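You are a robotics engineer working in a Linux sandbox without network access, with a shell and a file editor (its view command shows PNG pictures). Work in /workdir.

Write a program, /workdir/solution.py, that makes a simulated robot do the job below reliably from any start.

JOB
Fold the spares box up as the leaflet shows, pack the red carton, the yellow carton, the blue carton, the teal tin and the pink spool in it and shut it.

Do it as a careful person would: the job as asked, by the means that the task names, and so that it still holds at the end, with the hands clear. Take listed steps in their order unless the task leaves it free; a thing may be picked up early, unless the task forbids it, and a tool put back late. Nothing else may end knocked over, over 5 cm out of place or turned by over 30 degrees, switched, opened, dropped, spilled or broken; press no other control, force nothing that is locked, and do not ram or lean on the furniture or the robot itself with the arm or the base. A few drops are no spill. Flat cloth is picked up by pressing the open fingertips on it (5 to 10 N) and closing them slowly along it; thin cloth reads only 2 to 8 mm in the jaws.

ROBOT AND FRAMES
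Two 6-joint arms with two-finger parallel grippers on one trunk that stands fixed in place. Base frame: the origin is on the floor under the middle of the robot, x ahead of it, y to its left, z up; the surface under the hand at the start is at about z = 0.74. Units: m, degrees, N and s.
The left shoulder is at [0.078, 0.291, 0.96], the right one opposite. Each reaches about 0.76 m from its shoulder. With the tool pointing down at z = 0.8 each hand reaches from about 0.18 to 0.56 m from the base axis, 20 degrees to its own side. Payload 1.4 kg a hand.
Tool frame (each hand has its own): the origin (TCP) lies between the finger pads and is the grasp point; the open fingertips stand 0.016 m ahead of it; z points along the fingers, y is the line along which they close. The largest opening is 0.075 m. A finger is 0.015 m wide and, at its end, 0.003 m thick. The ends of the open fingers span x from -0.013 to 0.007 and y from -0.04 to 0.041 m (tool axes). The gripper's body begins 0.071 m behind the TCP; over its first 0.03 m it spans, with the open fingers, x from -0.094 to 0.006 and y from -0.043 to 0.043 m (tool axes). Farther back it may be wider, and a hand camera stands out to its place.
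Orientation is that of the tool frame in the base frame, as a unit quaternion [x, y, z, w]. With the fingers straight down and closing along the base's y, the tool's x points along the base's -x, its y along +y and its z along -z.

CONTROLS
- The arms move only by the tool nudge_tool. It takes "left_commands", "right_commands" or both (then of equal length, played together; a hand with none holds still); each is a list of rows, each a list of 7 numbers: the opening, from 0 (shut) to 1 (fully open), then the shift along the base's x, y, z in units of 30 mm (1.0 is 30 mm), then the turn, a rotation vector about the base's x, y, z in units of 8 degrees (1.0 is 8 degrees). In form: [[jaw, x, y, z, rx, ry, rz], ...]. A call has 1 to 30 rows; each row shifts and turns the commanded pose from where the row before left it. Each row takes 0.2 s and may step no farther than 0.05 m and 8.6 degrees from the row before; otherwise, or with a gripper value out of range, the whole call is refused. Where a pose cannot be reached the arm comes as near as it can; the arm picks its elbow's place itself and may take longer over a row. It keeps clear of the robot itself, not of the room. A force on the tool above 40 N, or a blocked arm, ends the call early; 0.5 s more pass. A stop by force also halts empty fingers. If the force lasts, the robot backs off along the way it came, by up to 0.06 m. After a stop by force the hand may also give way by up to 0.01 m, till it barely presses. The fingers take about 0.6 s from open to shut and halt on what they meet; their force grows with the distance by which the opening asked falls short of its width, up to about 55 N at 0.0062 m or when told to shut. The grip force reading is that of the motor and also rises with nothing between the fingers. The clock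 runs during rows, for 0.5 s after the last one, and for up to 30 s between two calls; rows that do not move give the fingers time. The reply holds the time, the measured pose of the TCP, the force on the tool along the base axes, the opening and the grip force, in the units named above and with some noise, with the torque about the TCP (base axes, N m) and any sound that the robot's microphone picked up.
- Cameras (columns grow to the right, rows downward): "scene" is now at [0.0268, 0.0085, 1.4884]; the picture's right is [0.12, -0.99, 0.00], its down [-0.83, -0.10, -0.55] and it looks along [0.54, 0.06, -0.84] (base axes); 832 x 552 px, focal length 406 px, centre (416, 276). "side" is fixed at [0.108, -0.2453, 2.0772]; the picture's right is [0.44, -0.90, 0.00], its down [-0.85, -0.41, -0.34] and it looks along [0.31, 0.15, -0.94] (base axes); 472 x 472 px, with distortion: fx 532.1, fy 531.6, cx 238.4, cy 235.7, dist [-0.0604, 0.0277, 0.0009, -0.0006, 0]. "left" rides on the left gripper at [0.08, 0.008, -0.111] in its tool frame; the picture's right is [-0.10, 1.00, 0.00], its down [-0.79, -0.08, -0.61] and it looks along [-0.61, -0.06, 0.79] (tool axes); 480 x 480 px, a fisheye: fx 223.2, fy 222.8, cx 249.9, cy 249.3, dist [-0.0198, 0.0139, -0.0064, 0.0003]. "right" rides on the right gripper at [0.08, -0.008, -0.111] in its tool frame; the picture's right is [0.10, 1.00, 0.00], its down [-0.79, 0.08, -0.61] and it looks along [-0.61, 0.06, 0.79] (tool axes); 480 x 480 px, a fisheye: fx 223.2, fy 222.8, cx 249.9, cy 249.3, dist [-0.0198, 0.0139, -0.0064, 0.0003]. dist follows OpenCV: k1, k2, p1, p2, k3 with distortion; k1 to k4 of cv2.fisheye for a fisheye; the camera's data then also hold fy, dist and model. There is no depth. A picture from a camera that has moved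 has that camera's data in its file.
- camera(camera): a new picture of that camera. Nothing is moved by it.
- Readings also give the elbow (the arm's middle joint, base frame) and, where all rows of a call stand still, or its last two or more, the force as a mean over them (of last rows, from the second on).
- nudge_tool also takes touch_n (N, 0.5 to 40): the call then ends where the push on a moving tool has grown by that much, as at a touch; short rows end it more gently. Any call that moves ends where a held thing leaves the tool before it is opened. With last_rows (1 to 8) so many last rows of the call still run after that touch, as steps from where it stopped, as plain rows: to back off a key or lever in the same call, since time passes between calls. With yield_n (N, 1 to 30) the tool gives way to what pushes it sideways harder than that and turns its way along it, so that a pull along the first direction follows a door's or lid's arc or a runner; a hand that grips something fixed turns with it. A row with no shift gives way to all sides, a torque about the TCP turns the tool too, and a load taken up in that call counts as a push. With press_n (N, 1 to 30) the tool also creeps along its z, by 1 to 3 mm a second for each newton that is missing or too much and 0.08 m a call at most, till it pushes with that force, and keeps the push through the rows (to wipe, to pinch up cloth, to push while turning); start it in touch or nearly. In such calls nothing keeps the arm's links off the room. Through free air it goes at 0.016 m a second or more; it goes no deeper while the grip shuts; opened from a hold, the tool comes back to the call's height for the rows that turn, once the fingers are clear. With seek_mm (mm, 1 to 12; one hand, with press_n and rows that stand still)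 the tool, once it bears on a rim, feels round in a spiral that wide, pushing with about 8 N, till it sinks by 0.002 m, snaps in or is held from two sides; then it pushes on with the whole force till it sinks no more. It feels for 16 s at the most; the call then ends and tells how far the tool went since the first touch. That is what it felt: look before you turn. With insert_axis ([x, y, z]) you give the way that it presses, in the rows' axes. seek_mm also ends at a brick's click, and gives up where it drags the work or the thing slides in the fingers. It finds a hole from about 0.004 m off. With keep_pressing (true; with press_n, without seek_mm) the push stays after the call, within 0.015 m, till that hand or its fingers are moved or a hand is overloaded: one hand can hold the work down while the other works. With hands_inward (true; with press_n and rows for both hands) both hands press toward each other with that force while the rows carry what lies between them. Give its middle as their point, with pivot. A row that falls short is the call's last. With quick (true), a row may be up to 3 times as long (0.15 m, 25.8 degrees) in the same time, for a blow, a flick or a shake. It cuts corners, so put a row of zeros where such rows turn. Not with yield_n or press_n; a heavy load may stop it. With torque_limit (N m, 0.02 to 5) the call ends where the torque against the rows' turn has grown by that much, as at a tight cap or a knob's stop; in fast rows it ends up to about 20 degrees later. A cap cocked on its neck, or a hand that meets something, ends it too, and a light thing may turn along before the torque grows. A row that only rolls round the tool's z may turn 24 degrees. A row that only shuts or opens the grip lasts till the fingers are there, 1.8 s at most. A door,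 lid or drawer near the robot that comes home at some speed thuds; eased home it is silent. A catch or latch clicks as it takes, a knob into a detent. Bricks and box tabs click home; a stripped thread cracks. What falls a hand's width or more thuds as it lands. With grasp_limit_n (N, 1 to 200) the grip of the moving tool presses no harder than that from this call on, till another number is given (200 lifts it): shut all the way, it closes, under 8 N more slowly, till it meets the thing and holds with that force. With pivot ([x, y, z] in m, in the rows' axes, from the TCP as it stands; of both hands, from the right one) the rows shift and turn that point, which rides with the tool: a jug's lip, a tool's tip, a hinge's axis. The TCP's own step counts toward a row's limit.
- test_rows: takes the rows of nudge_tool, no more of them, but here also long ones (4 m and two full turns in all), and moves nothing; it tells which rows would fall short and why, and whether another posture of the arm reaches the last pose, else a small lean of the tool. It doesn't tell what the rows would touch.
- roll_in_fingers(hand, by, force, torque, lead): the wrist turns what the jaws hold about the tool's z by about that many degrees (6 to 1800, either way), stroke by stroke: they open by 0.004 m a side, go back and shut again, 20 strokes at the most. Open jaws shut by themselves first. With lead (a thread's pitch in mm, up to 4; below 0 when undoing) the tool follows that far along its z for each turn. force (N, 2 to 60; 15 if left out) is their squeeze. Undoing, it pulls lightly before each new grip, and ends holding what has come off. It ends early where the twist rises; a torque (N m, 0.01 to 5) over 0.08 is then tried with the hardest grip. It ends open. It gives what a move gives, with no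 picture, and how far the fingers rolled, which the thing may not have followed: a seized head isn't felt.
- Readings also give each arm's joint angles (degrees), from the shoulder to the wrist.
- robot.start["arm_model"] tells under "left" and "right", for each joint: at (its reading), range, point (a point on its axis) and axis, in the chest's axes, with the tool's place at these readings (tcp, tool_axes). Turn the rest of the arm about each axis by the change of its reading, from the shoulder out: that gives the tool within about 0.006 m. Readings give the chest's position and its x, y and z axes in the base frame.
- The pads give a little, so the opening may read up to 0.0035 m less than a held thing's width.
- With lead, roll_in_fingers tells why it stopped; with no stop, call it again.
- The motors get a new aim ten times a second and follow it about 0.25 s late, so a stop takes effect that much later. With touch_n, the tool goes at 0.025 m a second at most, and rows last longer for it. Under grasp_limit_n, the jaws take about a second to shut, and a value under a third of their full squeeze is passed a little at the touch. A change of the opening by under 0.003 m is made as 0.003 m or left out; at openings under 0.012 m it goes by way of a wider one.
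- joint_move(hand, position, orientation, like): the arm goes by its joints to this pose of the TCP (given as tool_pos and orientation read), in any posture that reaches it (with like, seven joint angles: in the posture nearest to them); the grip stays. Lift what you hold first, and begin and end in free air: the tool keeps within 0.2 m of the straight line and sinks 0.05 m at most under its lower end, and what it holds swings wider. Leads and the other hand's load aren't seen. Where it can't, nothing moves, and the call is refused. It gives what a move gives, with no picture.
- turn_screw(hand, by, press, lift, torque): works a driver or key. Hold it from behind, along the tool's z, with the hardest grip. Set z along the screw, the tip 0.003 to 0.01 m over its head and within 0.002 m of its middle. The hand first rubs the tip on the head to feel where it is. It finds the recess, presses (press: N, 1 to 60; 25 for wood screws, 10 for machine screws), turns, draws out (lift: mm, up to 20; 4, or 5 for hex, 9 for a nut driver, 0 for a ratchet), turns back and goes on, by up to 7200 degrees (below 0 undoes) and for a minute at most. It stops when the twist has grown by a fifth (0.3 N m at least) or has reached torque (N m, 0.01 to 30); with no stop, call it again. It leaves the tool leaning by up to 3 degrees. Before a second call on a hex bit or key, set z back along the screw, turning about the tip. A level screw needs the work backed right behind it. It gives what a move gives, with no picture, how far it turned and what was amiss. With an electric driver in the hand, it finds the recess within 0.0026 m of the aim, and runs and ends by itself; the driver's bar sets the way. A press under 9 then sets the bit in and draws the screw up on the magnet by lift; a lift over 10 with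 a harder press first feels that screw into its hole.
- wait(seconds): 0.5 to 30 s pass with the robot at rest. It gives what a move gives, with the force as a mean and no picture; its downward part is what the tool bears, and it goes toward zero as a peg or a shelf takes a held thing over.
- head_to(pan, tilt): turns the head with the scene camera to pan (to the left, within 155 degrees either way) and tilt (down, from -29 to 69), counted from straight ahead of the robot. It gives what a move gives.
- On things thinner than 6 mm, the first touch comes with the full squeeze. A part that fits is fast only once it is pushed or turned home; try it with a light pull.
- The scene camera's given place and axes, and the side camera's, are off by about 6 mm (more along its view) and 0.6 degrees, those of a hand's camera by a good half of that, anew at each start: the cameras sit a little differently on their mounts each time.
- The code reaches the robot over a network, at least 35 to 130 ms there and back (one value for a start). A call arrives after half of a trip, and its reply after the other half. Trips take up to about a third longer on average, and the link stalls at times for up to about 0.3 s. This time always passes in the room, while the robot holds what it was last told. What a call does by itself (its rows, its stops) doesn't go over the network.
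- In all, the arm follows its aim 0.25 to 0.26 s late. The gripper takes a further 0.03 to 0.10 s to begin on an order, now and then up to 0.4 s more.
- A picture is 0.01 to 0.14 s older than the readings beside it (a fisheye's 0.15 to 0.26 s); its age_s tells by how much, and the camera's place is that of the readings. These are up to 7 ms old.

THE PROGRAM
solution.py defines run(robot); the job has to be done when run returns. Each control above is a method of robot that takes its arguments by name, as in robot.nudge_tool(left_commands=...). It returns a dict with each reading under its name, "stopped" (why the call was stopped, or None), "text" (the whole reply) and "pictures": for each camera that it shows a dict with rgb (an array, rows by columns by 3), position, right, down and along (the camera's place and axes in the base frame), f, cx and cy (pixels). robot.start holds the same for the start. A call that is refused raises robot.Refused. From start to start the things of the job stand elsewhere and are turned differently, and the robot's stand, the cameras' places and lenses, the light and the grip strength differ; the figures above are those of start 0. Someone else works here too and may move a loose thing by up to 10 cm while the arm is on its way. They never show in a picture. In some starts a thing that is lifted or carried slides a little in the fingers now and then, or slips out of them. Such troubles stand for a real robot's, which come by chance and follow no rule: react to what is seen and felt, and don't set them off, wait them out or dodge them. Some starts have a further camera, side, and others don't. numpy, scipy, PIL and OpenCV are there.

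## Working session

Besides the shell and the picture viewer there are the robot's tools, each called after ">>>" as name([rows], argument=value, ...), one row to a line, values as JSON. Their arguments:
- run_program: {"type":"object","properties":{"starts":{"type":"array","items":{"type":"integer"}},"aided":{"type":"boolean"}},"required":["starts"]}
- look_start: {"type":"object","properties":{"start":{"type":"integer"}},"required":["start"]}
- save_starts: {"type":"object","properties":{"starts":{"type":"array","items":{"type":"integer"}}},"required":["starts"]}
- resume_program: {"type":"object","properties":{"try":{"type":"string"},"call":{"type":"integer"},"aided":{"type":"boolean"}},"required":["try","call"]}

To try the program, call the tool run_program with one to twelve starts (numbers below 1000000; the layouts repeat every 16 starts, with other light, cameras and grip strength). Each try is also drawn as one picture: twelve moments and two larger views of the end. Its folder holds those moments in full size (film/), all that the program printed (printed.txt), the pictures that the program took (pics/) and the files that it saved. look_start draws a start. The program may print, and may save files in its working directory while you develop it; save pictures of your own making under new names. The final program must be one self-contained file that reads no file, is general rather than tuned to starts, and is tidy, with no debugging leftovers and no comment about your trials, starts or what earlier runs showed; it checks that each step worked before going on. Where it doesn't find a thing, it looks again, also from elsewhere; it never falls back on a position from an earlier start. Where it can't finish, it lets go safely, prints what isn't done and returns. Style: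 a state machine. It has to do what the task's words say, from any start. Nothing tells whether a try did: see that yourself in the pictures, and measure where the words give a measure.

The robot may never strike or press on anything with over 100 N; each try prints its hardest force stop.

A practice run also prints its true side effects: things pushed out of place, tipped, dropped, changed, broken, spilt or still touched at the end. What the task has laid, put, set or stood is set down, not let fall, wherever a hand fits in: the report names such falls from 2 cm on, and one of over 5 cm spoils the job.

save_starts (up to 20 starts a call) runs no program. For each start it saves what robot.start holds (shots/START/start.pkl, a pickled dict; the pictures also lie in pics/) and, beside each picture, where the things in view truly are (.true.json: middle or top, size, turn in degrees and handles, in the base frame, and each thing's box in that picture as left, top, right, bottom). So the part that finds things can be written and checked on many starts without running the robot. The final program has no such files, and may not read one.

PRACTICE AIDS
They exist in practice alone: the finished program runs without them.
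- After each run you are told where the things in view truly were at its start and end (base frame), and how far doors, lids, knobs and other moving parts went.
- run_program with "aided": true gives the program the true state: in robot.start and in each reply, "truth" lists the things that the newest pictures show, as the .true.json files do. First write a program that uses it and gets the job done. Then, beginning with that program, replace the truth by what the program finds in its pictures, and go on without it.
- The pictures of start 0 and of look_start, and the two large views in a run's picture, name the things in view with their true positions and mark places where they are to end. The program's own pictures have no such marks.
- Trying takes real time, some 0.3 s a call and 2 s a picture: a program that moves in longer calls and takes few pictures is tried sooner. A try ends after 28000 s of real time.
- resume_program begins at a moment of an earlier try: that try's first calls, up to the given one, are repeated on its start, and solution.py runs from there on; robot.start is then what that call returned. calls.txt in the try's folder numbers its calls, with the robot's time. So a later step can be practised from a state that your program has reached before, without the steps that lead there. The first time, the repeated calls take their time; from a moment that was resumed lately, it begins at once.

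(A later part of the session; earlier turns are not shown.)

```bash
cd /workdir && cat src/g_job.py dev/harness.py exp/lib.py
```

```text
# ---------------------------------------------------------------- the job

PARKED = {"left": Goal((290, 450, 930), stance(30, 15), OPEN), "right": Goal((230, -570, 950), stance(-55, 20), OPEN)}


class Job:
    def __init__(self, robot):
        self.rig = Rig(robot)
        self.arms = self.rig.arms
        self.box = None
        self.angles = dict.fromkeys(NAMES[1:], 0.0)
        self.head_error = np.eye(4)

    def survey(self):
        self.rig.move(PARKED, 150, free=True)
        self.rig.face((430, -200, TABLE_Z))
        picture = self.rig.picture("scene")
        box = find_blank(picture)

        def placed(x):
            return box @ about((0, -80, 0), Z * x[0], (x[1], x[2], 0))
        fit = Fit([picture], lambda x: ([inverse(placed(x)) @ picture.pose @ pose(turn(x[3:6]), x[6:])], {}),
                  [1.5, 8, 8, 0.4, 0.4, 0.4, 3, 3, 6])
        self.box, self.head_error = placed(fit.x), pose(turn(fit.x[3:6]), fit.x[6:])

    def viewpoints(self, hand, count):
        """Well spread poses from which a hand's camera sees the flat blank."""
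        arm, random, found = self.arms[hand], np.random.default_rng(0), []
        for _ in range(600):
            v = random.uniform(-40, 190) if hand == "left" else random.uniform(-300, 110)
            place = apply(self.box, (random.uniform(-90, 80), v, random.uniform(55, 110)))
            yaw = bearing(place - arm.base) + random.uniform(-50, 50)
            goal = Goal(place, stance(yaw, random.uniform(0, 42), random.uniform(-75, 75)), OPEN)
            joints = arm.posture(goal)
            lowest = apply(goal.tool, hand_points(OPEN))[:, 2].min()
            if room(joints) > 10 and deck_gap(goal) > 40 and lowest > TABLE_Z + 50:
                found.append((joints, goal))
            if len(found) == 60:
                break
        chosen = found[:1]
        while len(chosen) < min(count, len(found)):
            chosen.append(max(found, key=lambda a: min(np.linalg.norm((a[0] - b[0]) * [2, 1, 1, 1, 2, 0.7]) for b in chosen)))
        return [goal for _, goal in sorted(chosen, key=lambda a: a[0][5])]

    def calibrate(self):
        for hand, arm in self.arms.items():
            views, pictures = [], []
            for goal in self.viewpoints(hand, 12):
                self.rig.move({hand: goal}, 150, rest=2, free=True)
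                pictures.append(self.rig.picture(hand))
                camera, tip = inverse(self.box) @ arm.camera, apply(inverse(self.box), arm.at())
                fit = Fit(pictures[-1:], lambda x: ([about(tip, x[:3], x[3:]) @ camera], {}), [3, 3, 3, 10, 10, 8])
                if fit.share > 0.65 and fit.matched > 40:
                    views.append((arm.joints, self.box @ fit.cameras[0]))
            e = arm.calibrate(views, find_fingers(pictures, arm.nominal_mount))
            log(hand, len(views), e, arm.errors)
            self.rig.move({hand: PARKED[hand]}, 150, free=True)

# ================= development harness
import pickle, base64, zlib, traceback
np.set_printoptions(precision=1,suppress=True,linewidth=200)
LOG=open('log.txt','w')
def log(*a): print(*a,file=LOG,flush=True)
TN={'right side':'near side','left side':'far side','right front ear':'near front ear','left front ear':'far front ear','right back ear':'near back ear','left back ear':'far back ear','front wall':'front','wall top':'top','inner wall':'inner','back wall':'back','lid':'lid','right lid wing':'near wing','left lid wing':'far wing','lid flap':'flap'}
AB={'near side':'Sn','far side':'Sf','near front ear':'FEn','far front ear':'FEf','near back ear':'BEn','far back ear':'BEf','front':'FW','top':'WT','inner':'IW','back':'BW','lid':'L','near wing':'Wn','far wing':'Wf','flap':'Fl'}
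class DEV:
    n=0; tag=None; out=[]; T={}; cur={}; last=None; job=None; trace=[]; calls=[]
def I(v): return '['+' '.join('%d'%round(x) for x in v)+']'
def tang(n): return [t['now'] for k,t in DEV.T.items() if TN.get(k[11:])==n][0]
def truth():
    b=DEV.cur.get('spares box')
    return ' '.join('%s=%.0f'%(AB[TN[n[11:]]],t['now']) for n,t in sorted(DEV.cur.items()) if 'now' in t and abs(t['now'])>0.9)+(' box%s %d%s'%(I(1000*np.array(b['centre'])-[0,0,741.5]),wrap(b['yaw']+180),' tilt%d'%b['tilt'] if b['tilt'] else '') if b else '')
def state(tag,*hands):
    j=DEV.job
    log(DEV.n,tag,*['%s%s F%s w%.1f g%.0f'%(h[0].upper(),apply(inverse(j.box),j.arms[h].at(j.arms[h].goal.anchor)),I(j.arms[h].force@j.box[:3,:3]),j.arms[h].width,j.arms[h].grip) for h in hands],truth())
_call=Rig.call
def call(self,control,**kw):
    DEV.n+=1
    r=_call(self,control,**kw)
    if 'truth' in r: DEV.cur={t['name']:t for t in r['truth']}; DEV.T.update(DEV.cur)
    if control=='camera':
        j=DEV.job; c=kw['camera']
        DEV.out.append(dict(r,n=DEV.n,T=dict(DEV.T),last=DEV.last,box=j.box,angles=dict(j.angles),cam=j.arms[c].camera if c in j.arms else None,head=j.head_error,tools={h:(a.tool,a.width) for h,a in j.arms.items()}))
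    else:
        DEV.last=r
        ex=[l for l in r['text'].split('\n') if not l.startswith(('time_s','left_','right_','chest','head','left joints','right joints'))]
        if ex: log('   !',DEV.n,[e[:150] for e in ex if not e.startswith('stops so')])
        DEV.calls.append((DEV.n,control,kw,{k:v for k,v in r.items() if k!='pictures'}))
    return r
Rig.call=call
_play=Rig.play
def play(self,tracks,options):
    r=_play(self,tracks,options)
    for h,t in tracks.items(): DEV.trace.append((h,np.array([x[0] for x in t]),self.arms[h].joints,t[-1][1].force))
    return r
Rig.play=play
def plain(o):
    if isinstance(o,(Goal,Arm)): return ('#obj',type(o).__name__,plain(vars(o)))
    if isinstance(o,dict): return {k:plain(v) for k,v in o.items()}
    return o
def unplain(o):
    if isinstance(o,tuple) and len(o)==3 and isinstance(o[0],str) and o[0]=='#obj':
        x=object.__new__(globals()[o[1]]); vars(x).update(unplain(o[2])); return x
    if isinstance(o,dict): return {k:unplain(v) for k,v in o.items()}
    return o
def checkpoint(tag):
    pickle.dump(dict(n=DEV.n,tag=tag,T=DEV.T,job=plain({k:v for k,v in vars(DEV.job).items() if k!='rig'}),rig={k:v for k,v in vars(DEV.job.rig).items() if k not in('robot','arms','heard')}),open(f'ck_{DEV.n}.pkl','wb'))
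    log('CHECKPOINT',DEV.n,tag,'t=%.0f'%(DEV.last or {}).get('time_s',0))
def run(robot):
    if RESUME:
        s=pickle.loads(zlib.decompress(base64.b64decode(RESUME))); j=object.__new__(Job); vars(j).update(unplain(s['job']))
        j.rig=object.__new__(Rig); vars(j.rig).update(s['rig'],robot=robot,arms=j.arms,heard=''); DEV.n=s['n']; DEV.T=s['T']; DEV.tag=s['tag']
    else: j=Job(robot)
    DEV.job=j
    try: main(j)
    except Exception as e: log(' < '.join(f'{f.name}:{f.lineno}' for f in traceback.extract_tb(e.__traceback__)[:0:-1]),repr(e))
    pickle.dump(DEV.out,open('out.pkl','wb')); pickle.dump(DEV.calls,open('calls.pkl','wb')); pickle.dump(DEV.trace,open('trace.pkl','wb'))

def go(tag,h,g,speed=40,rest=0,**o):
    j=DEV.job
    r=j.rig.move({h:[x.moved(j.box) for x in (g if isinstance(g,list) else [g])]},speed,rest,**o)
    if tag: state(tag,h)
    return r
def here(h): return DEV.job.arms[h].goal.moved(inverse(DEV.job.box))
def rise(h,z,**ch):
    g=here(h).but(force=(0,0,0),**ch); go('',h,[g,g.but((0,0,z-g.place[2]))],80)
def look(h,loose={},shift=4,head=True):
    j=DEV.job
    p=j.rig.picture(h); cam=j.arms[h].camera; tip=j.arms[h].at(); names=list(loose)
    def placed(x): return j.box@about((0,0,0),Z*x[0],(x[1],x[2],0))
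    def model(x): return [inverse(placed(x))@about(tip,(x[3],x[4],0),Z*x[5])@cam],{**j.angles,**{n:j.angles[n]+d for n,d in zip(names,x[6:])}}
    f=Fit([p],model,[shift/3,shift,shift,.4,.4,1]+list(loose.values()))
    j.box=placed(f.x); j.angles=f.angles
    if head: j.rig.picture('scene')
    log('  look',len(DEV.out)-1-head,f.matched,'%.2f'%f.share,f.x[:6],' '.join('%s %.0f(%.0f)'%(AB[n],f.angles[n],tang(n)) for n in names))
def stages(*fs):
    names=[f.__name__ for f in fs]; k=names.index(DEV.tag)+1 if DEV.tag else 0
    for f in fs[k:]: f(DEV.job); checkpoint(f.__name__)
def cal(j):
    j.survey(); j.calibrate(); j.rig.face(apply(j.box,(0,-40,0))); j.rig.picture('scene')
def drag(h,at,R,shift,N=8):
    j=DEV.job; g=Goal(at,R,70)
    go('',h,g.but((0,0,70)),150,free=True); go('',h,g.but((0,0,-2)),60); g=g.but(force=(0,0,-N)); go('',h,g)
    go('drag',h,g.but(shift,force=g.force+0.45*N*unit(shift)),60,rest=2); rise(h,70)
    j.box=j.box@pose(position=shift); look(h,shift=12)
def ratchet(h,name,L,along,sign,target,tilt=45,N=24):
    """one stage"""
    j=DEV.job; P=PANELS[name]; A=j.arms[h]; rest=j.angles[name]; out=P.outward
    c=P.hinge+np.abs(P.axis)*along+Z*1.5
    R0=np.array([np.cross(-sign*out,-Z),-sign*out,-Z]).T
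    first=rest<3
    a=14 if first else min(69-L*cos(rest),L+7)
    def G(phi,w,o=None,N=N,side=0): return Goal(c-out*(a+2.7),turn(P.axis*phi)@R0,w if o is None else o,(0,sign*(w/2+2.7),15.5),-Z*N-out*side)
    w0=min(75,a+L*cos(rest)+8); p0=-3.5 if first else -1
    go('',h,G(0,w0,N=0).but(Z*70),150,free=True,grasp_limit_n=200)
    go('',h,G(p0,w0,N=0).but(Z*7),70,rest=2)
    go('',h,[G(p0,w0,N=0).but(-Z*1.5),G(p0,w0)],30)
    s=L*sin(rest-p0)-a*sin(p0)-2.5
    def width(phi,th): return a*cos(phi)+L*cos(th-phi)+1.5*sin(th-phi)-1.5*sin(phi) if th<90+phi else (a*sin(th)+1.5-1.5*cos(th))/sin(th-phi)
    def stick(phi): return phi+90-acos((s+a*sin(phi))/L)
    if rest<55:
        go('sq',h,G(p0,width(p0,rest),0,side=4),rest=6,grasp_limit_n=13)
        for phis,S in (((5,),14),((12,),15),((20,),16),((30,),16.1),((tilt,),16.2)):
            go(f'p{phis[-1]} exp{stick(phis[-1]):.0f}',h,[G(p,min(A.width,width(p,stick(p))),0,side=5) for p in phis],grasp_limit_n=S if rest<15 else 12)
        w=A.width; phi=tilt
        go('end',h,G(phi,w,0),rest=2); w=A.width
    else:
        r=L-15; path=[G(p0,width(p0,rest))]
        for th in list(range(int(rest)+10,target-4,10))+[target]:
            phi=min(tilt,atan(r*sin(th),a+r*cos(th)),(th-rest)*1.0); w=width(phi,th); path.append(G(phi,w))
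        k=len(path)//2
        go('mid',h,path[:k],grasp_limit_n=200); go('mid',h,path[k:-2]); go('end',h,path[-2:],rest=3)
    go('',h,G(phi*0.7,75),rest=2,grasp_limit_n=200)
    go('',h,[G(phi*0.5,75,N=0),G(0,75,N=0).but(Z*70)],70,rest=1)
    j.angles[name]=tang(name)+3
    look(h,{name:8})
```

```bash
cd /workdir && cat exp/lib2.py
```

```text
def soft(v): return np.maximum(v,0)
def family(names):
    out=set(names)
    for n,p in PANELS.items():
        if p.parent in out: out.add(n)
    return out
def card_gap(j,balls,moving=()):
    fr=panel_frames(j.angles); skip=family(moving); gap=np.full(balls.shape[:-1],999.)
    for n,P in PANELS.items():
        if n in skip or apply(fr[n],np.c_[P.corners,np.zeros(len(P.corners))])[:,2].max()<12: continue
        q=apply(inverse(j.box@fr[n]),balls)
        gap=np.minimum(gap,np.linalg.norm(q-np.clip(q,(*P.corners.min(0),0),(*P.corners.max(0),3)),axis=-1)-RADII)
    return gap
def body_gap(b):
    out=np.minimum(np.maximum(b[...,0]-169,np.abs(b[...,1])-436),np.hypot(b[...,0]-60,np.abs(b[...,1])-300)-140)
    up=b[...,2]-875
    return (np.hypot(soft(out),soft(up))+np.minimum(np.maximum(out,up),0)-RADII).min(1)
def faults(j,paths,moving=()):
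    f={}; B={}
    for h,goals in paths.items():
        A=j.arms[h]; goals=[g.moved(j.box) for g in goals]; q,aim=A.postures(goals)
        f[h[0]+'up']=soft(6-room(A.joints_for(goals[0].but(Z*max(0,TABLE_Z+70-goals[0].place[2])).tool[None])))
        w=[g.opening for g in goals]; b=A.balls(q,w,A.errors); B[h]=b,A.balls(aim,w,0*A.errors)
        f[h[0]+'joint']=soft(9-np.minimum(room(q),room(aim)+4))
        f[h[0]+'nod']=1.5*soft(q[:,3]+A.errors[3]+6-NOD_STOP)
        f[h[0]+'deck']=0.5*soft(np.maximum(12-body_gap(b),15-body_gap(B[h][1])))
        f[h[0]+'table']=0.5*soft(TABLE_Z+18-(b[:,:-10,2]-RADII[:-10]).min(1))
        g=card_gap(j,b,moving); f[h[0]+'card']=0.4*soft(np.maximum(14-g[:,:-10].min(1),6-g[:,-10:].min(1)))
    if len(B)==2:
        for k,(l,r) in enumerate(zip(B['left'],B['right'])): f[f'arms{k}']=0.25*soft(32-(np.linalg.norm(l[:,:,None]-r[:,None],axis=-1)-RADII-RADII[:,None]).min((1,2)))
    return f
def choose(make,nominal,scale,options=((),),moving=(),quiet=False,most=150):
    j=DEV.job; nominal,scale=vec(*nominal),vec(*scale); best=None
    for opt in options:
        def res(x): return np.concatenate([x,x**3/4,*faults(j,make(*opt,*(nominal+scale*x)),moving).values()])
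        r=least_squares(res,np.full(len(scale),.1),diff_step=None,max_nfev=25,ftol=1e-2,xtol=1e-3)
        if best is None or r.cost<best[0]: best=(r.cost,opt,nominal+scale*r.x)
    paths=make(*best[1],*best[2])
    if not quiet: log('  plan',make.__name__,'%.1f'%best[0],best[1],I(best[2]),{k:round(float(v.max()),1) for k,v in faults(j,paths,moving).items() if v.max()>.5})
    assert best[0]<most,'no plan'
    return paths
def upright(yaw,lean=(0,0)):
    """jaws' y axis at bearing 90+yaw, camera at bearing 180+yaw; body leans toward lean (degrees along u,v)"""
    return turn(np.cross(Z,(*lean[:2],0)))@stance(yaw)
def jaw(sign,w): return vec(0,sign*w/2,15.5)
def height(j):
    fr=panel_frames(j.angles)
    return max(apply(fr[n],np.c_[P.corners,np.zeros(len(P.corners))])[:,2].max() for n,P in PANELS.items())
def hover(g,top=None):
    g=g.but(force=(0,0,0)); top=top or max(height(DEV.job),25)+22
    return g.but(Z*max(0,top-apply(g.tool,hand_points(g.opening))[:,2].min()))
def leeway(j,h,q,w):
    A,O=j.arms[h],j.arms[other(h)]; b=A.balls(q,np.full(len(q),w),A.errors); o=O.balls(O.joints[None],[O.width],O.errors)
    return np.min([(np.linalg.norm(b[:,:,None]-o[:,None],axis=-1)-RADII-RADII[:,None]).min((1,2))-30,body_gap(A.balls(q,np.full(len(q),w),0*A.errors))-15,
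        card_gap(j,b).min(1)-14,(b[...,2]-RADII).min(1)-TABLE_Z-38,3*(room(q)-3)],axis=0)
def travel(h,g,speed=150,top=None):
    j=DEV.job; A=j.arms[h]; a=here(h)
    up=hover(a,top)
    while up.place[2]>a.place[2] and room(A.posture(up.moved(j.box)))<3: up=up.but(-Z*5)
    if up.place[2]>a.place[2]+3: go('',h,[a.but(force=(0,0,0)),up],90)
    fly(h,hover(g,top),speed)
def fly(h,g,speed=150):
    j=DEV.job; A=j.arms[h]; g=g.moved(j.box); q0,q1=A.aim,A.posture(g); w=max(g.opening,A.width)
    need=min(0,leeway(j,h,np.array([q0,q1]),w).min()-3); rnd=np.random.default_rng(0); best=(-1e9,None,0)
    for k in range(150):
        via=(q0+q1)/2+rnd.normal(0,1,6)*min(k,25)
        gap=leeway(j,h,np.vstack([np.linspace(q0,via,12),np.linspace(via,q1,12)]),w).min()
        if gap>best[0]: best=(gap,via,k)
        if gap>=need: break
    if k or need<-8: log('  route',h,best[2],'%.0f %.0f'%(best[0],need))
    T=A.true_tool(best[1],A.errors)
    j.rig.move({h:[Goal(apply(T,TIP),T[:3,:3],g.opening),g]},speed,free=True)
def seen(h,names=()):
    j=DEV.job; A=j.arms[h]; p=j.rig.picture(h); cam=inverse(j.box)@A.camera; tip=apply(inverse(j.box),A.at())
    ang={**j.angles,**{n:tang(n) for n in names}}
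    f=Fit([p],lambda x:([about(tip,x[:3],x[3:])@cam],ang),[2,2,2,6,6,5])
    T=f.cameras[0]@inverse(A.mount(A.errors)); j.rig.picture('scene')
    log('     seen',f.matched,'%.2f'%f.share,f.x,'tips',*[apply(T,jaw(s,A.width)) for s in (1,-1)],'tilt %.1f'%(90-acos(T[2,1])))
def park(h): travel(h,PARKED[h].moved(inverse(DEV.job.box)))
def settle(h,g,n=2,tol=1.0,axes=(1,1,1),tag=''):
    j=DEV.job; A=j.arms[h]
    for k in range(n):
        e=(g.place-apply(inverse(j.box),A.at(g.anchor)))*axes
        if np.linalg.norm(e)<tol: break
        go(tag,h,here(h).but(e),rest=1)
def hold(h,g):
    travel(h,g); go('',h,[g.but(Z*8,force=(0,0,0))],80); go('hold',h,[g.but(-Z*1.5,force=(0,0,0)),g],30)
def look2(h,loose={},shift=12,quiet=False):
    j=DEV.job; A=j.arms[h]; names=list(loose)
    if not quiet: j.rig.picture('scene')
    p=j.rig.picture(h); A.joints=A.solve(p.pose@inverse(A.nominal_mount)); cam=A.camera; tip=A.at()
    for n in loose: j.angles[n]=tang(n)
    def placed(x): return j.box@about((0,0,0),Z*x[0],(x[1],x[2],0))
    def drift(x): return about(tip,(x[3],x[4],0),Z*x[5])
    def model(x): return [inverse(placed(x))@drift(x)@cam],{**j.angles,**{n:j.angles[n]+d for n,d in zip(names,x[6:])}}
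    f=Fit([p],model,[shift/4,shift,shift,.25,.25,1]+list(loose.values()))
    ang=f.angles
    if names: f=Fit([p],model,[shift/4,shift,shift,.25,.25,1]+[.1]*len(names))
    j.box=placed(f.x)
    if not quiet or f.share<.6: log('  look',len(DEV.out)-1,f.matched,'%.2f'%f.share,I(f.x[:6]),' '.join('%s %.0f(%.0f)'%(AB[n],ang[n],tang(n)) for n in names))
def dragto(h,at,x,y,yaw=None,N=14):
    j=DEV.job; new=pose(j.box[:3,:3] if yaw is None else turn(Z*yaw),(x,y,TABLE_Z)); M=inverse(j.box)@new
    def dragging(yaw,lu,lv):
        g=Goal(at,upright(yaw,lu*vec(cos(yaw),sin(yaw))),70,force=-Z*N); return {h:[g,g.moved(M)]}
    a,b=choose(dragging,(0,0,0),(60,15,15))[h]
    hold(h,a); go('drag',h,b.but(force=b.force+0.4*N*unit(b.place-a.place)),60,rest=2); j.box=new; rise(h,80); look2(h)
def pinch(h,name,L,target=0,along=0,a0=16,N=22,names=None,tilt=23):
    j=DEV.job; P=PANELS[name]; A=j.arms[h]; out=P.outward; c=P.hinge+np.abs(P.axis)*along+Z*1.5; names=names or [name]; rest=max(0,j.angles[name])
    def G(sign,lean,al,phi,a,w,N=N,side=0,less=0):
        R=upright(wrap(bearing(-sign*out)-90),lean*P.axis)
        return Goal(c+al*P.axis-out*(a+2.7)+Z*6*abs(sin(lean)),turn(P.axis*phi)@R,w-less,jaw(sign,w+5.4),-Z*N-out*side)
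    got=[]; span=L*cos(rest)+1.5*sin(rest); a=min(a0 if rest<2 else 44,68-span); w=a+max(span,2); p0=-atan(3,w)-0.7 if rest<12 else 0
    def pinching(*p): got[:]=p; return {h:[G(*p,p0,a,75),G(*p,tilt,a,35)]}
    choose(pinching,(0,0),(12,10),((1,),(-1,)),[name],quiet=True)
    def H(*p,**k): return G(*got,*p,**k)
    w0=min(75,w+12); g=H(p0,a+(w0-w)/2-1,w0,N=0); travel(h,g)
    z=Z*(9+L*sin(rest)); go('',h,g.but(z),70,rest=2); look2(h,{n:4 for n in names},5,True); go('',h,g.but(z),rest=1)
    settle(h,g.but(z)); d=here(h).place-g.place-z; d[2]=0
    go('',h,[g.but(d-Z*1.5),H(p0,a,w,N=0).but(d-Z*1.5),H(p0,a,w)],30)
    if rest<31:
        go('',h,H(p0,a,w,side=2,less=8),rest=6,grasp_limit_n=12)
        for k,phi in enumerate([p for p in (4,10,16,23,31,40) if p<=tilt]):
            w=A.width; go(f'p{phi}'*(k%2),h,H(phi,a,w-1,side=3,less=7),grasp_limit_n=13+k/10)
            if A.grip<2.5: log('   lost at',phi); break
    else:
        s=L*sin(rest)-2; path=[]
        for th in list(range(int(rest)+10,int(target)-4,10))+[target]:
            ph=np.arange(0,tilt+.1); phi=ph[np.abs(L*sin(np.minimum(th-ph,90))-a*sin(ph)-s).argmin()] if th<110 else tilt
            phi=min(tilt,(th-rest)*tilt/max(40,110-rest),atan((L-8)*sin(th),a+(L-8)*cos(th)))
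            w=a*cos(phi)+L*cos(th-phi)+1.5*sin(th-phi)-1.5*sin(phi) if th<90+phi else (a*sin(th)+1.5+1.5*cos(th))/sin(th-phi)
            path.append(H(phi,a,w,side=3,less=1))
        go('mid',h,path[:len(path)//2],grasp_limit_n=200); go('top',h,path[len(path)//2:],rest=2)
    go('',h,H(phi*0.6,a,75),50,rest=1,grasp_limit_n=200)
    go('',h,[H(phi*0.4,a,75,N=0),H(0,a,75,N=0).but(Z*75)],70,rest=1)
    look2(h,{n:8 for n in names})
def fold(h,name,L,want,along=0):
    j=DEV.job
    for k in range(7):
        if j.angles[name]>want-4: break
        pinch(h,name,L,want/0.62+13,along)
def other(h): return HANDS[h=='left']
def level(h,g,tag=''):
    """lowers the hand from above g till it touches; returns how far above g it then reads"""
    j=DEV.job; A=j.arms[h]
    for depth in (3,7,11):
        go('',h,g.but(-Z*depth,force=(0,0,0)),30,rest=1); z=apply(inverse(j.box),A.at(g.anchor))[2]-g.place[2]
        if z+depth>2.8: break
    log('   level %.1f'%z,depth,I(A.force)); return z
def sweep(h,name,L,target,along0,hold0,T=240,holdscale=(25,25),H=9):
    j=DEV.job; P=PANELS[name]; A=j.arms[h]; e=P.outward; rest=j.angles[name]; w=45; got=[]; r=0.72*L
    def G(sign,along,lam,lean,th,f=1):
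        R=turn(-P.axis*lam)@upright(wrap(bearing(sign*e)-90),lean*P.axis); c=P.hinge+np.abs(P.axis)*along
        d=e*cos(th)+Z*sin(th); n=np.cross(P.axis,d); t=e*sin(lam)+Z*cos(lam)
        if th<90-lam:
            edge=c+L*d-1.5*n; z=min(r,L*(sin(th)-sin(rest))+max(1,L*sin(rest)-10))
            place=edge-t*(edge[2]-z)/t[2]
        else: place=c+r*d-1.5*n
        k=np.interp(th,(55,90),(0,1)); F=(1-k)*(-e*H*np.interp(rest,(25,60),(1,.6))+Z*np.interp(th,(rest,rest+10,45),(0,4,1)))+k*np.interp(th,(135,145,165),(T/r,14,26))*n
        return Goal(place,R,w,jaw(sign,w),f*F)
    def sweeping(sign,along,lam,lean,hu,hv,hy,hl):
        got[:]=sign,along,lam,lean
        return {h:[G(*got,t) for t in (rest,90,target)]+[hover(G(*got,90),70),hover(G(*got,rest).but(e*9))],other(h):[Goal(vec(hu,hv,3)+np.abs(P.axis)*(along-along0),upright(hy,-hl*vec(cos(hy),sin(hy))),60,force=-Z*24+4*e)]}
    Hd=choose(sweeping,(along0,12,0,*hold0,-50,15),(25,6,15,*holdscale,40,20),((1,),(-1,)),[name])[other(h)][0]
    S=G(*got,rest,0).but(e*9); park(h); hold(other(h),Hd); travel(h,S)
    go('',h,S.but(Z*15),60,rest=2); look2(h,{name:4},5,True); go('',h,[S.but(Z*15),S.but(Z*15),S.but(Z*6)],40)
    dz=Z*(level(h,S.but(-Z*S.place[2])) if S.place[2]<5 else 0)
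    def K(t,f=1): return G(*got,t,f).but(dz*np.interp(t,(60,120),(1,.5)))
    go('in',h,[S.but(dz),K(rest,0),K(rest)],40,rest=1)
    ths=list(np.arange(rest+8,target-4,9))+[target]
    go('mid',h,[K(t) for t in ths if t<max(60,rest+18)]); go('140',h,[K(t) for t in ths if 140>t>=max(60,rest+18)]+[K(140)]); go('150',h,K(150)); go('158',h,K(158)); go('top',h,K(target),rest=2)
    back=0.62*(target-15.5)-15
    go('',h,[K(t,f) for t,f in zip(np.linspace(target,back,6),(.8,.6,.4,.2,0,0))],60)
    rise(h,75); look2(h,{n:8 for n in family([name])}); park(h); park(other(h))
    assert j.angles[name]>back, 'sweep failed'
SEE=False

def holder(u,v,yaw,lean,N=16): return Goal((u,v,3),upright(yaw,-lean*vec(cos(yaw),sin(yaw))),60,force=-Z*N)
def ear(h,name,target,hold0):
    for k in range(3):
        if DEV.job.angles[name]>83: return
        stroke(h,name,target,hold0)
    assert DEV.job.angles[name]>80
def stroke(h,name,target,hold0):
    j=DEV.job; P=PANELS[name]; A=j.arms[h]; rest=j.angles[name]; su=np.sign(P.corners[0,0]); e=P.outward; got=[]; side=j.angles[P.parent]
    def G(flip,pitch,th,w=0):
        F=panel_frames({P.parent:np.interp(th,(rest,rest+40),(side,89)),name:th})[name]
        R=turn(Z*pitch)@np.array([np.cross(flip*Z,-su*X),flip*Z,-su*X]).T
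        r,depth=(45,17) if R[:,0]@e>0 else (34,24)
        return Goal(vec(su*(149.5-depth),P.hinge[1],1.5)+e*r,R,w).moved(F)
    def earing(flip,end,pitch,*H):
        got[:]=flip,pitch; gs=[G(*got,t,20) for t in np.linspace(rest,end,5)]
        return {h:gs+[gs[0].but(Z*36),gs[2].but(Z*36)],other(h):[holder(*H)]}
    for end in (target,70,40):
        try: H=choose(earing,(0,*hold0),(12,25,12,40,20),((1,end),(-1,end)),[P.parent],most=12)[other(h)][0]; break
        except AssertionError: pass
    S=G(*got,rest,36); U=S.but(-S.axes[:,2]*38); hold(other(h),H); travel(h,U,top=U.place[2]-4); go('',h,U,rest=1); look2(h,{name:4},5,True); go('',h,[U,S],70)
    go('grip',h,G(*got,rest),rest=3,grasp_limit_n=40)
    go('top',h,[G(*got,t) for t in np.linspace(rest,end,12)],90,rest=2)
    back=0.62*(end-21)
    go('',h,[G(*got,t) for t in np.linspace(end,back,6)]+[G(*got,back,24)],90,rest=2,grasp_limit_n=200)
    S=G(*got,back,24); go('',h,S.but(-S.axes[:,2]*38),rest=1); look2(h,{name:8}); park(h); park(other(h))
def lift(h,name,L,target,hold0,T=240,H=9,lam0=20,names=(),hscale=(25,25,40,20)):
    """long lever"""
    j=DEV.job; P=PANELS[name]; A=j.arms[h]; e=P.outward; rest=max(0,j.angles[name]); w=30; got=[]
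    def G(sign,along,lam,lean,th,f=1):
        lam=lam-(np.interp(th,(0,20,50,80),(0,12,12,0)) if rest<1 else 0); R=turn(-P.axis*lam)@upright(wrap(bearing(sign*e)-90),lean*P.axis); c=P.hinge+np.abs(P.axis)*along
        d=e*cos(th)+Z*sin(th); n=np.cross(P.axis,d); t=e*sin(lam)+Z*cos(lam)
        s=np.interp(th,(50,80),(min(10,L*sin(rest)),14))
        place=c+L*d-1.5*n-s*(t if th<90-lam else d)
        F=-e*np.interp(th,(15,45,80),(H,3,0))+np.interp(th,(rest,rest+15),(0,T/L))*n
        return Goal(place,R,w,jaw(sign,w),f*F)
    def lifting(sign,along,lam,lean,*Hd):
        got[:]=sign,along,lam,lean
        return {h:[G(*got,t) for t in (rest,50,target)]+[hover(G(*got,rest).but(e*9))],other(h):[holder(*Hd,24).but(force=-Z*24+4*e)]}
    Hd=choose(lifting,(0,lam0,0,*hold0),(12,6,8,*hscale),((1,),(-1,)),[name])[other(h)][0]
    S=G(*got,rest,0).but(e*9); park(h); hold(other(h),Hd); travel(h,S)
    go('',h,S.but(Z*15),60,rest=2); look2(h,{name:4},5,True); go('',h,[S.but(Z*15),S.but(Z*15),S.but(Z*6)],40)
    dz=Z*(level(h,S.but(-Z*S.place[2])) if S.place[2]<5 else 0)
    def K(t,f=1): return G(*got,t,f).but(dz)
    dn=-Z*5*(rest<1); go('in',h,[S.but(dz,force=dn),K(rest,0).but(force=dn),K(rest).but(force=K(rest).force+dn-2*e)],40,rest=1)
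    go('a',h,[K(t) for t in (8,14)],25); go('b',h,[K(t) for t in (22,30,38,46)]); go('top',h,[K(t) for t in np.linspace(54,target,6)],rest=2)
    back=0.62*(target-15.5)-15
    go('',h,[K(t,f) for t,f in zip(np.linspace(target,back,6),(.8,.6,.4,.2,0,0))],60)
    rise(h,110); look2(h,{n:8 for n in [name,*names]}); park(h); park(other(h))
    return j.angles[name]>back
def roll(h,hold0,r=28):
    j=DEV.job; A=j.arms[h]; rest=j.angles['front']; i0=j.angles['inner']; got=[]
    def G(sign,along,lam,lean,fw,psi):
        top=min(90,.6*(psi-i0)); F=panel_frames({'front':fw,'top':top,'inner':psi-top})['inner']; n=F[:3,2]
        R=turn(-X*lam)@upright(90-90*sign,-lean*X)
        p=apply(F,(along,147.5+r,0))
        if fw+psi<90: p=apply(F,(along,194,0))-Z*(46.5-r)
        w=44 if psi<90 else min(44,93-p[1]+np.interp(psi,(90,120),(3,-1)))
        f=n*np.interp(psi-i0,(0,10,25),(0,4,280/r))
        if psi>90: f[1]=-3
        elif psi>i0: f[1]=min(f[1],-3)
        return Goal(p,R,w,jaw(-sign,w+np.interp(psi,(80,100),(5.4,0))),f)
    def rolling(sign,along,lam,lean,*Hd):
        got[:]=sign,along,lam,lean
        return {h:[G(*got,*a) for a in ((rest,i0),(91,i0+25),(91,90),(91,180))]+[G(*got,rest,i0).but((0,12,45))],other(h):[holder(*Hd,24).but(force=-Z*24+4*Y)]}
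    Hd=choose(rolling,(0,0,0,*hold0),(12,4,15,25,25,40,20),((1,),(-1,)),['front'])[other(h)][0]
    S=G(*got,rest,i0).but(Y*12,force=(0,0,0)); park(h); hold(other(h),Hd); travel(h,S); look2(h,{'front':4},5,True)
    go('up',h,[S,G(*got,rest,i0)]+[G(*got,t,i0+10) for t in np.linspace(rest+20,88,4)],50)
    go('p70',h,[G(*got,90,p) for p in (40,55,70)],35); g=G(*got,90,100); go('p100',h,[G(*got,90,85),g],35)
    def D(z,w,N): return Goal((g.place[0],93-w,z),g.axes,w,jaw(-got[0],w),(0,-3,-N))
    go('d14',h,[D(30,37,6),D(14,34,6)],35,rest=1); go('w12',h,[D(12,22,4),D(11,12,3)],25,rest=1)
    go('squeeze',h,D(10,10,2).but(opening=0,force=-2*Z),rest=5); j.rig.picture('scene'); log('    ',truth())
    go('open',h,D(10,10,0).but(opening=30,force=(0,0,0)),rest=2,grasp_limit_n=200)
    rise(h,110); look2(h,{n:8 for n in ('front','top','inner','near side','far side')}); park(h); park(other(h)); j.rig.picture('scene'); j.rig.picture('left'); log(truth())
```

```bash
cd /workdir && cat exp/e10.py dev/t18.py dev/off.py dev/mont.py
```

```text
def p1(j): pass
def s1(j):
    j.arms['right'].errors=vec(1,.5,.1,3.6,3.3,-.8,0,.1,.1,.4,.8,5.4,.4,-.7,.5,24,5.8,2.5)
    sweep('right','far side',49.5,166,-20,(-50,5))
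def s2(j): sweep('right','near side',49.5,166,10,(50,35))
def e1(j): dragto('right',(0,-30,3),395,-225); park('right'); ear('right','far back ear',163,(0,120,-45,15)); ear('right','near back ear',163,(0,120,-45,15))
def e2(j): ear('right','far front ear',163,(-50,170,-45,15)); ear('right','near front ear',163,(50,170,-45,15))
def f0(j): pinch('right','inner',46.5,names=['top','inner'],tilt=40,a0=5); log(truth())
def f1(j):
    j.angles['front']=(j.angles['top']*53+j.angles['inner']*46)/102
    assert lift('left','front',102.5,95,(0,-30,45,20),names=['top','inner'],lam0=18,H=6)
def f2(j): roll('left',(0,-50,45,20))
def tab():
    a={n:tang(n) for n in ('front','top','inner')}; log('    tab',a,apply(panel_frames(a)['inner'],(0,197,1.5)))
def f3(j):
    h='right'; j.arms[h].aim_here(75)
    def G(lam,z,w,F=(0,0,0)): return Goal((0,96-w/2+(w>15)*12,z),turn(-X*lam)@upright(0,-8*X),w,force=F)
    travel(h,G(0,60,60)); look2(h,{'top':5,'inner':5},8); tab()
    go('down',h,[G(0,60,60),G(-3,12,60)],50,rest=1); tab()
    go('sq',h,[G(-7,12,12),G(-7,12,10,(0,0,-8)).but(opening=0)],30,rest=5); tab()
    go('25',h,G(-7,12,10,(0,0,-25)).but(opening=0),30,rest=2); tab()
    for lim in (20,13,8): go(f'lim{lim}',h,G(-7,8,10,(0,0,-25)).but(opening=0),rest=4,grasp_limit_n=lim); tab()
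    go('open',h,G(-3,8,30),rest=2,grasp_limit_n=200); tab(); rise(h,85)
    g=Goal((0,86,53),upright(90,-8*X),0)
    def pressing(yaw,l): return {h:[g.but(axes=upright(yaw,-l*X),force=-25*Z)]}
    g=choose(pressing,(8,),(10,),((90,),(-90,)),['front'])[h][0].but(force=(0,0,0))
    go('',h,g.but(Z*20,opening=30),90,rest=2); look2(h,{},8); go('',h,g.but(Z*12),rest=3); settle(h,g.but(Z*12)); g=here(h).but(-Z*12); go('',h,g)
    for N in (10,20,30): go(f'press{N}',h,g.but(force=-Z*N),rest=2); tab()
    rise(h,110,opening=60); look2(h,{'top':5,'inner':5},5); tab(); park(h)
def lever(h,name,L,along,tilt=38,N=24):
    j=DEV.job; P=PANELS[name]; A=j.arms[h]; out=P.outward; c=P.hinge+np.abs(P.axis)*along+Z*1.5; rest=max(0,j.angles[name]); got=[]
    def G(sign,lean,phi,a,w,N=N,side=0,less=0):
        R=upright(wrap(bearing(-sign*out)-90),lean*P.axis)
        return Goal(c-out*(a+2.7)+Z*6*abs(sin(lean)),turn(P.axis*phi)@R,w-less,jaw(sign,w+5.4),-Z*N-out*side)
    span=max(2,L*cos(rest)+1.5*sin(rest)); over=rest>48
    a=6 if rest<3 else min(66-span,56); w=a+span; p0=-atan(3,w)-2 if rest<15 else 0
    if rest<3: tilt=26
    r=0.7*L
    def K(th):
        tip=vec(a+r*cos(th)+1.5*sin(th),r*sin(th)-1.5*cos(th)-1.5)
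        return G(*got,bearing(tip),a,np.linalg.norm(tip),side=3,less=1)
    if over: tilt=32
    def levering(*p): got[:]=p; return {h:[G(*p,p0,a,75),G(*p,tilt,a,35)]}
    choose(levering,(0,),(12,),((1,),(-1,)),[name],quiet=True)
    def H(*p,**k): return G(*got,*p,**k)
    w0=min(75,w+12); g=H(p0,a,w0,N=0); travel(h,g)
    z=Z*(9+L*sin(rest)); go('',h,g.but(z),70,rest=2); look2(h,{name:4},5,True); go('',h,g.but(z),rest=1)
    settle(h,g.but(z)); d=here(h).place-g.place-z; d[2]=0
    go('',h,[g.but(d-Z*1.5),H(p0,a,w0,N=6).but(d-Z*1.5),H(p0,a,w,N=6).but(d-Z*1.5),H(p0,a,w)],30)
    if not over:
        go('',h,H(p0,a,w,side=0,less=8),rest=6,grasp_limit_n=14)
        for k,phi in enumerate(np.linspace(p0,tilt,9)[1:]):
            w=A.width; go(f'p{phi:.0f}'*(k==3),h,H(phi,a,w-1-rest/12,side=2.5 if rest<6 else 4,less=7),grasp_limit_n=(17 if rest<6 else 13)+k/10)
            if A.width<a*cos(phi) or rest<3 and A.grip<2.5: log('   lost at',phi); break
        w=A.width
    else:
        path=[]
        for th in np.linspace(rest,115,6)[1:]:
            phi=np.interp(th,(rest,115),(0,30)); path.append(H(phi,a,a*cos(phi)+L*cos(th-phi)+1.5*sin(th-phi)-1.5*sin(phi),side=3,less=1))
        go('115',h,path,grasp_limit_n=200); go('145',h,[K(t) for t in (125,135,145)]); g=K(163); w=g.opening; phi=15
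        tip=jaw(-got[0],w); g=g.but(place=apply(g.tool,tip),anchor=tip,axes=H(12,a,w).axes,force=-Z*20); go('top',h,g,rest=2)
        go('',h,[K(140),K(115)],50)
    go('',h,H(phi*0.6,a,75),50,rest=1,grasp_limit_n=200)
    go('',h,[H(phi*0.4,a,75,N=0),H(0,a,75,N=0).but(Z*75)],70,rest=1)
    look2(h,{name:8})
def wing(name,L,along,want):
    for k in range(6):
        if DEV.job.angles[name]>want: break
        lever('right',name,L,along,N=14 if DEV.job.angles[name]>30 else 22)
def d2(j): dragto('right',(0,-170,3),425,-120)
def w1(j): wing('near wing',42,-240,85)
def w1b(j): wing('near wing',42,-240,85)
def w2(j): dragto('right',(0,-150,3),335,-130); wing('far wing',42,-240,85)
def w3(j): wing('flap',39.5,0,48)
def main(j): stages(p1,s1,s2,e1,e2,f0,f1,f2,f3,d2,w1,w1b,w2,w3)
exec(open('/workdir/dev/off.py').read())
j=load(52,314); rnd=np.random.default_rng(0)
for A in j.arms.values(): A.errors*=0
TH=np.array([0,30,60,90,120,140,157.])
def table(name,b):
    su=np.sign(PANELS[name].corners[0,0]); out=[]; keys=[]
    for flip in (1,-1):
        for gam in range(-10,131,10):
            t=Y*cos(gam)-su*X*sin(gam); R=np.array([np.cross(flip*Z,t),flip*Z,t]).T
            p=vec(su*122,np.interp(gam,(20,70),(-272,-250)),1.5)
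            out.append([Goal(p,R).moved(panel_frames({'back':b,name:th})[name]).tool for th in TH]); keys.append((flip,gam))
    return np.array(out),keys
for b in (25,46,70):
  tabs={n:table(n,b) for n in ('near wing','far wing')}
  print('back',b)
  for yaw in (-90,-60,-30,0,30,60,90,120):
    row=''
    for x,y in ((320,-120),(320,-220),(400,-120),(400,-220),(480,-170)):
        box=pose(turn(Z*yaw),(x,y,740))
        for n,(T,keys) in tabs.items():
            ok=[]
            for h,A in j.arms.items():
                q=A.joints_for(box@T).reshape(-1,6); B=A.balls(q,np.full(len(q),20),A.errors)
                ok.append(((room(q)>7)&(q[:,3]<78)&(body_gap(B)>12)&((B[...,2]-RADII).min(1)>752)).reshape(T.shape[:2]))
            ok=np.vstack(ok); rest=0; top=0; hs=''
            for k in range(3):
                i=np.searchsorted(TH,rest,'right')-1
                reach=np.where(ok[:,i],TH[np.minimum(i+np.cumprod(ok[:,i:],1).sum(1)-1,6)],0)
                if reach.max()<=top: break
                top=reach.max(); rest=.62*(top-15.5); best=reach==top; hs+='B' if best[:len(keys)].any() and best[len(keys):].any() else 'LR'[int(best.argmax()>=len(keys))]
            row+='%4d%-3s'%(top,hs)
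        row+='|'
    print('%4d'%yaw,row)
# offline: load solution.py's definitions and a checkpoint
import os,glob,pickle,time
os.makedirs('/tmp/off',exist_ok=True); os.chdir('/tmp/off')
exec(compile(open('/workdir/solution.py').read(),'solution.py','exec'))
def log(*a): print(*a)
def load(run,n):
    s=pickle.load(open(glob.glob(f'/workdir/runs/{run:03d}*/ck_{n}.pkl')[0],'rb')); j=object.__new__(Job); vars(j).update(unplain(s['job'])); DEV.job=j; return j
def rfile(run,f,s='*'): return pickle.load(open(glob.glob(f'/workdir/runs/{run:03d}_start{s}/{f}.pkl')[0],'rb'))
def scatter(x,y,ylim,W=260,H=170):
    im=np.full((H,W,3),255,np.uint8); lo,hi=min(x.min(),0),max(x.max(),0)
    fx=lambda v:int(8+(W-16)*(v-lo)/(hi-lo+1e-9)); fy=lambda v:int(H/2-v/ylim*H/2)
    cv2.rectangle(im,(0,0),(W-1,H-1),(0,0,0)); cv2.line(im,(fx(0),0),(fx(0),H),(180,180,180))
    for v in (-1,0,1): cv2.line(im,(0,fy(v)),(W,fy(v)),(200,200,200))
    for a,b in zip(x,y): cv2.circle(im,(fx(a),fy(b)),2,(200,0,0),-1)
    cv2.putText(im,'%.0f..%.0f'%(lo,hi),(3,12),0,.4,(0,0,0)); return im
def grid(ims,n): cv2.imwrite('/tmp/a.png',np.vstack([np.hstack(ims[i:i+n]) for i in range(0,len(ims),n)]))
def overlay(p,cam,angles,S=1.6,crop=None,color=(0,255,0)):
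    """cam: pose in box frame"""
    im=cv2.resize(p.rgb,None,fx=S,fy=S,interpolation=cv2.INTER_CUBIC); im=(255*(im/255.)**0.8).astype(np.uint8)
    fr=panel_frames(angles); v=inverse(cam)
    for n,P in PANELS.items():
        face=3 if apply(inverse(fr[n]),cam[:3,3])[2]>1.5 else 0
        for a,b in zip(P.corners,np.roll(P.corners,-1,0)):
            pts=np.linspace(a,b,int(np.linalg.norm(a-b)/8)+2); pts=apply(fr[n],np.c_[pts,np.full(len(pts),face)])
            pts=pts[~hidden(fr,cam[:3,3],pts)]
            for q in ((p.pixels(apply(v,pts))+.5)*S-.5): cv2.circle(im,tuple((q*16).astype(int).tolist()),12,color,-1,cv2.LINE_AA,4)
    if p.fisheye: return np.ascontiguousarray(im[::-1,::-1,::-1][int(110*S):])
    c=(p.pixels(apply(v,vec(0,-60,40)))*S).astype(int); im=np.pad(im,((900,900),(900,900),(0,0)))
    return np.ascontiguousarray(im[c[1]+900-296:c[1]+900+296,c[0]+900-384:c[0]+900+384,::-1])
def tangles(o): return {TN[n[11:]]:t['now'] for n,t in o['T'].items() if 'now' in t}
# usage: mont.py [rNNN] [sSIZE] [indices into the run's shots]
import sys,glob,numpy as np,cv2
sys.path.insert(0,'/workdir/dev')
from cam import *
a=sys.argv[1:]
run=sorted(glob.glob('/workdir/runs/*'))[-1]
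if a and a[0].startswith('r'): run=glob.glob('/workdir/runs/%03d*'%int(a.pop(0)[1:]))[0]
S=400
if a and a[0].startswith('s'): S=int(a.pop(0)[1:])
out=pickle.load(open(run+'/out.pkl','rb'))
ims=[];ctr=[0.44,-0.16,0.76]
for i in (map(int,a) if a else range(len(out))):
    r=out[i]; (f,c),=r['pictures'].items(); im=c['rgb']
    for t in r.get('truth',[]):
        if t['name']=='spares box': ctr=np.array(t['centre'])+[0,0,.04]
    if f in('scene','side'):
        p=proj(c,ctr); h=0.25*c['f']/np.linalg.norm(np.array(ctr)-c['position']); k=2*h/S
        im=cv2.warpAffine(im,np.array([[k,0,p[0]-h],[0,k,p[1]-h]]),(S,S),flags=cv2.INTER_CUBIC|cv2.WARP_INVERSE_MAP)
    else: im=cv2.resize(np.ascontiguousarray(im[::-1,::-1][80:,30:430]),(S,S),interpolation=cv2.INTER_CUBIC)
    im=(255*(im/255.)**0.8).astype(np.uint8)
    cv2.putText(im,f'{i} {f}',(3,14),0,0.5,(0,255,255),1); ims.append(im)
n=min(len(ims),1600//S)
while len(ims)%n: ims.append(ims[0]*0)
Image.fromarray(np.vstack([np.hstack(ims[i:i+n]) for i in range(0,len(ims),n)])).save('/tmp/a.png')
```

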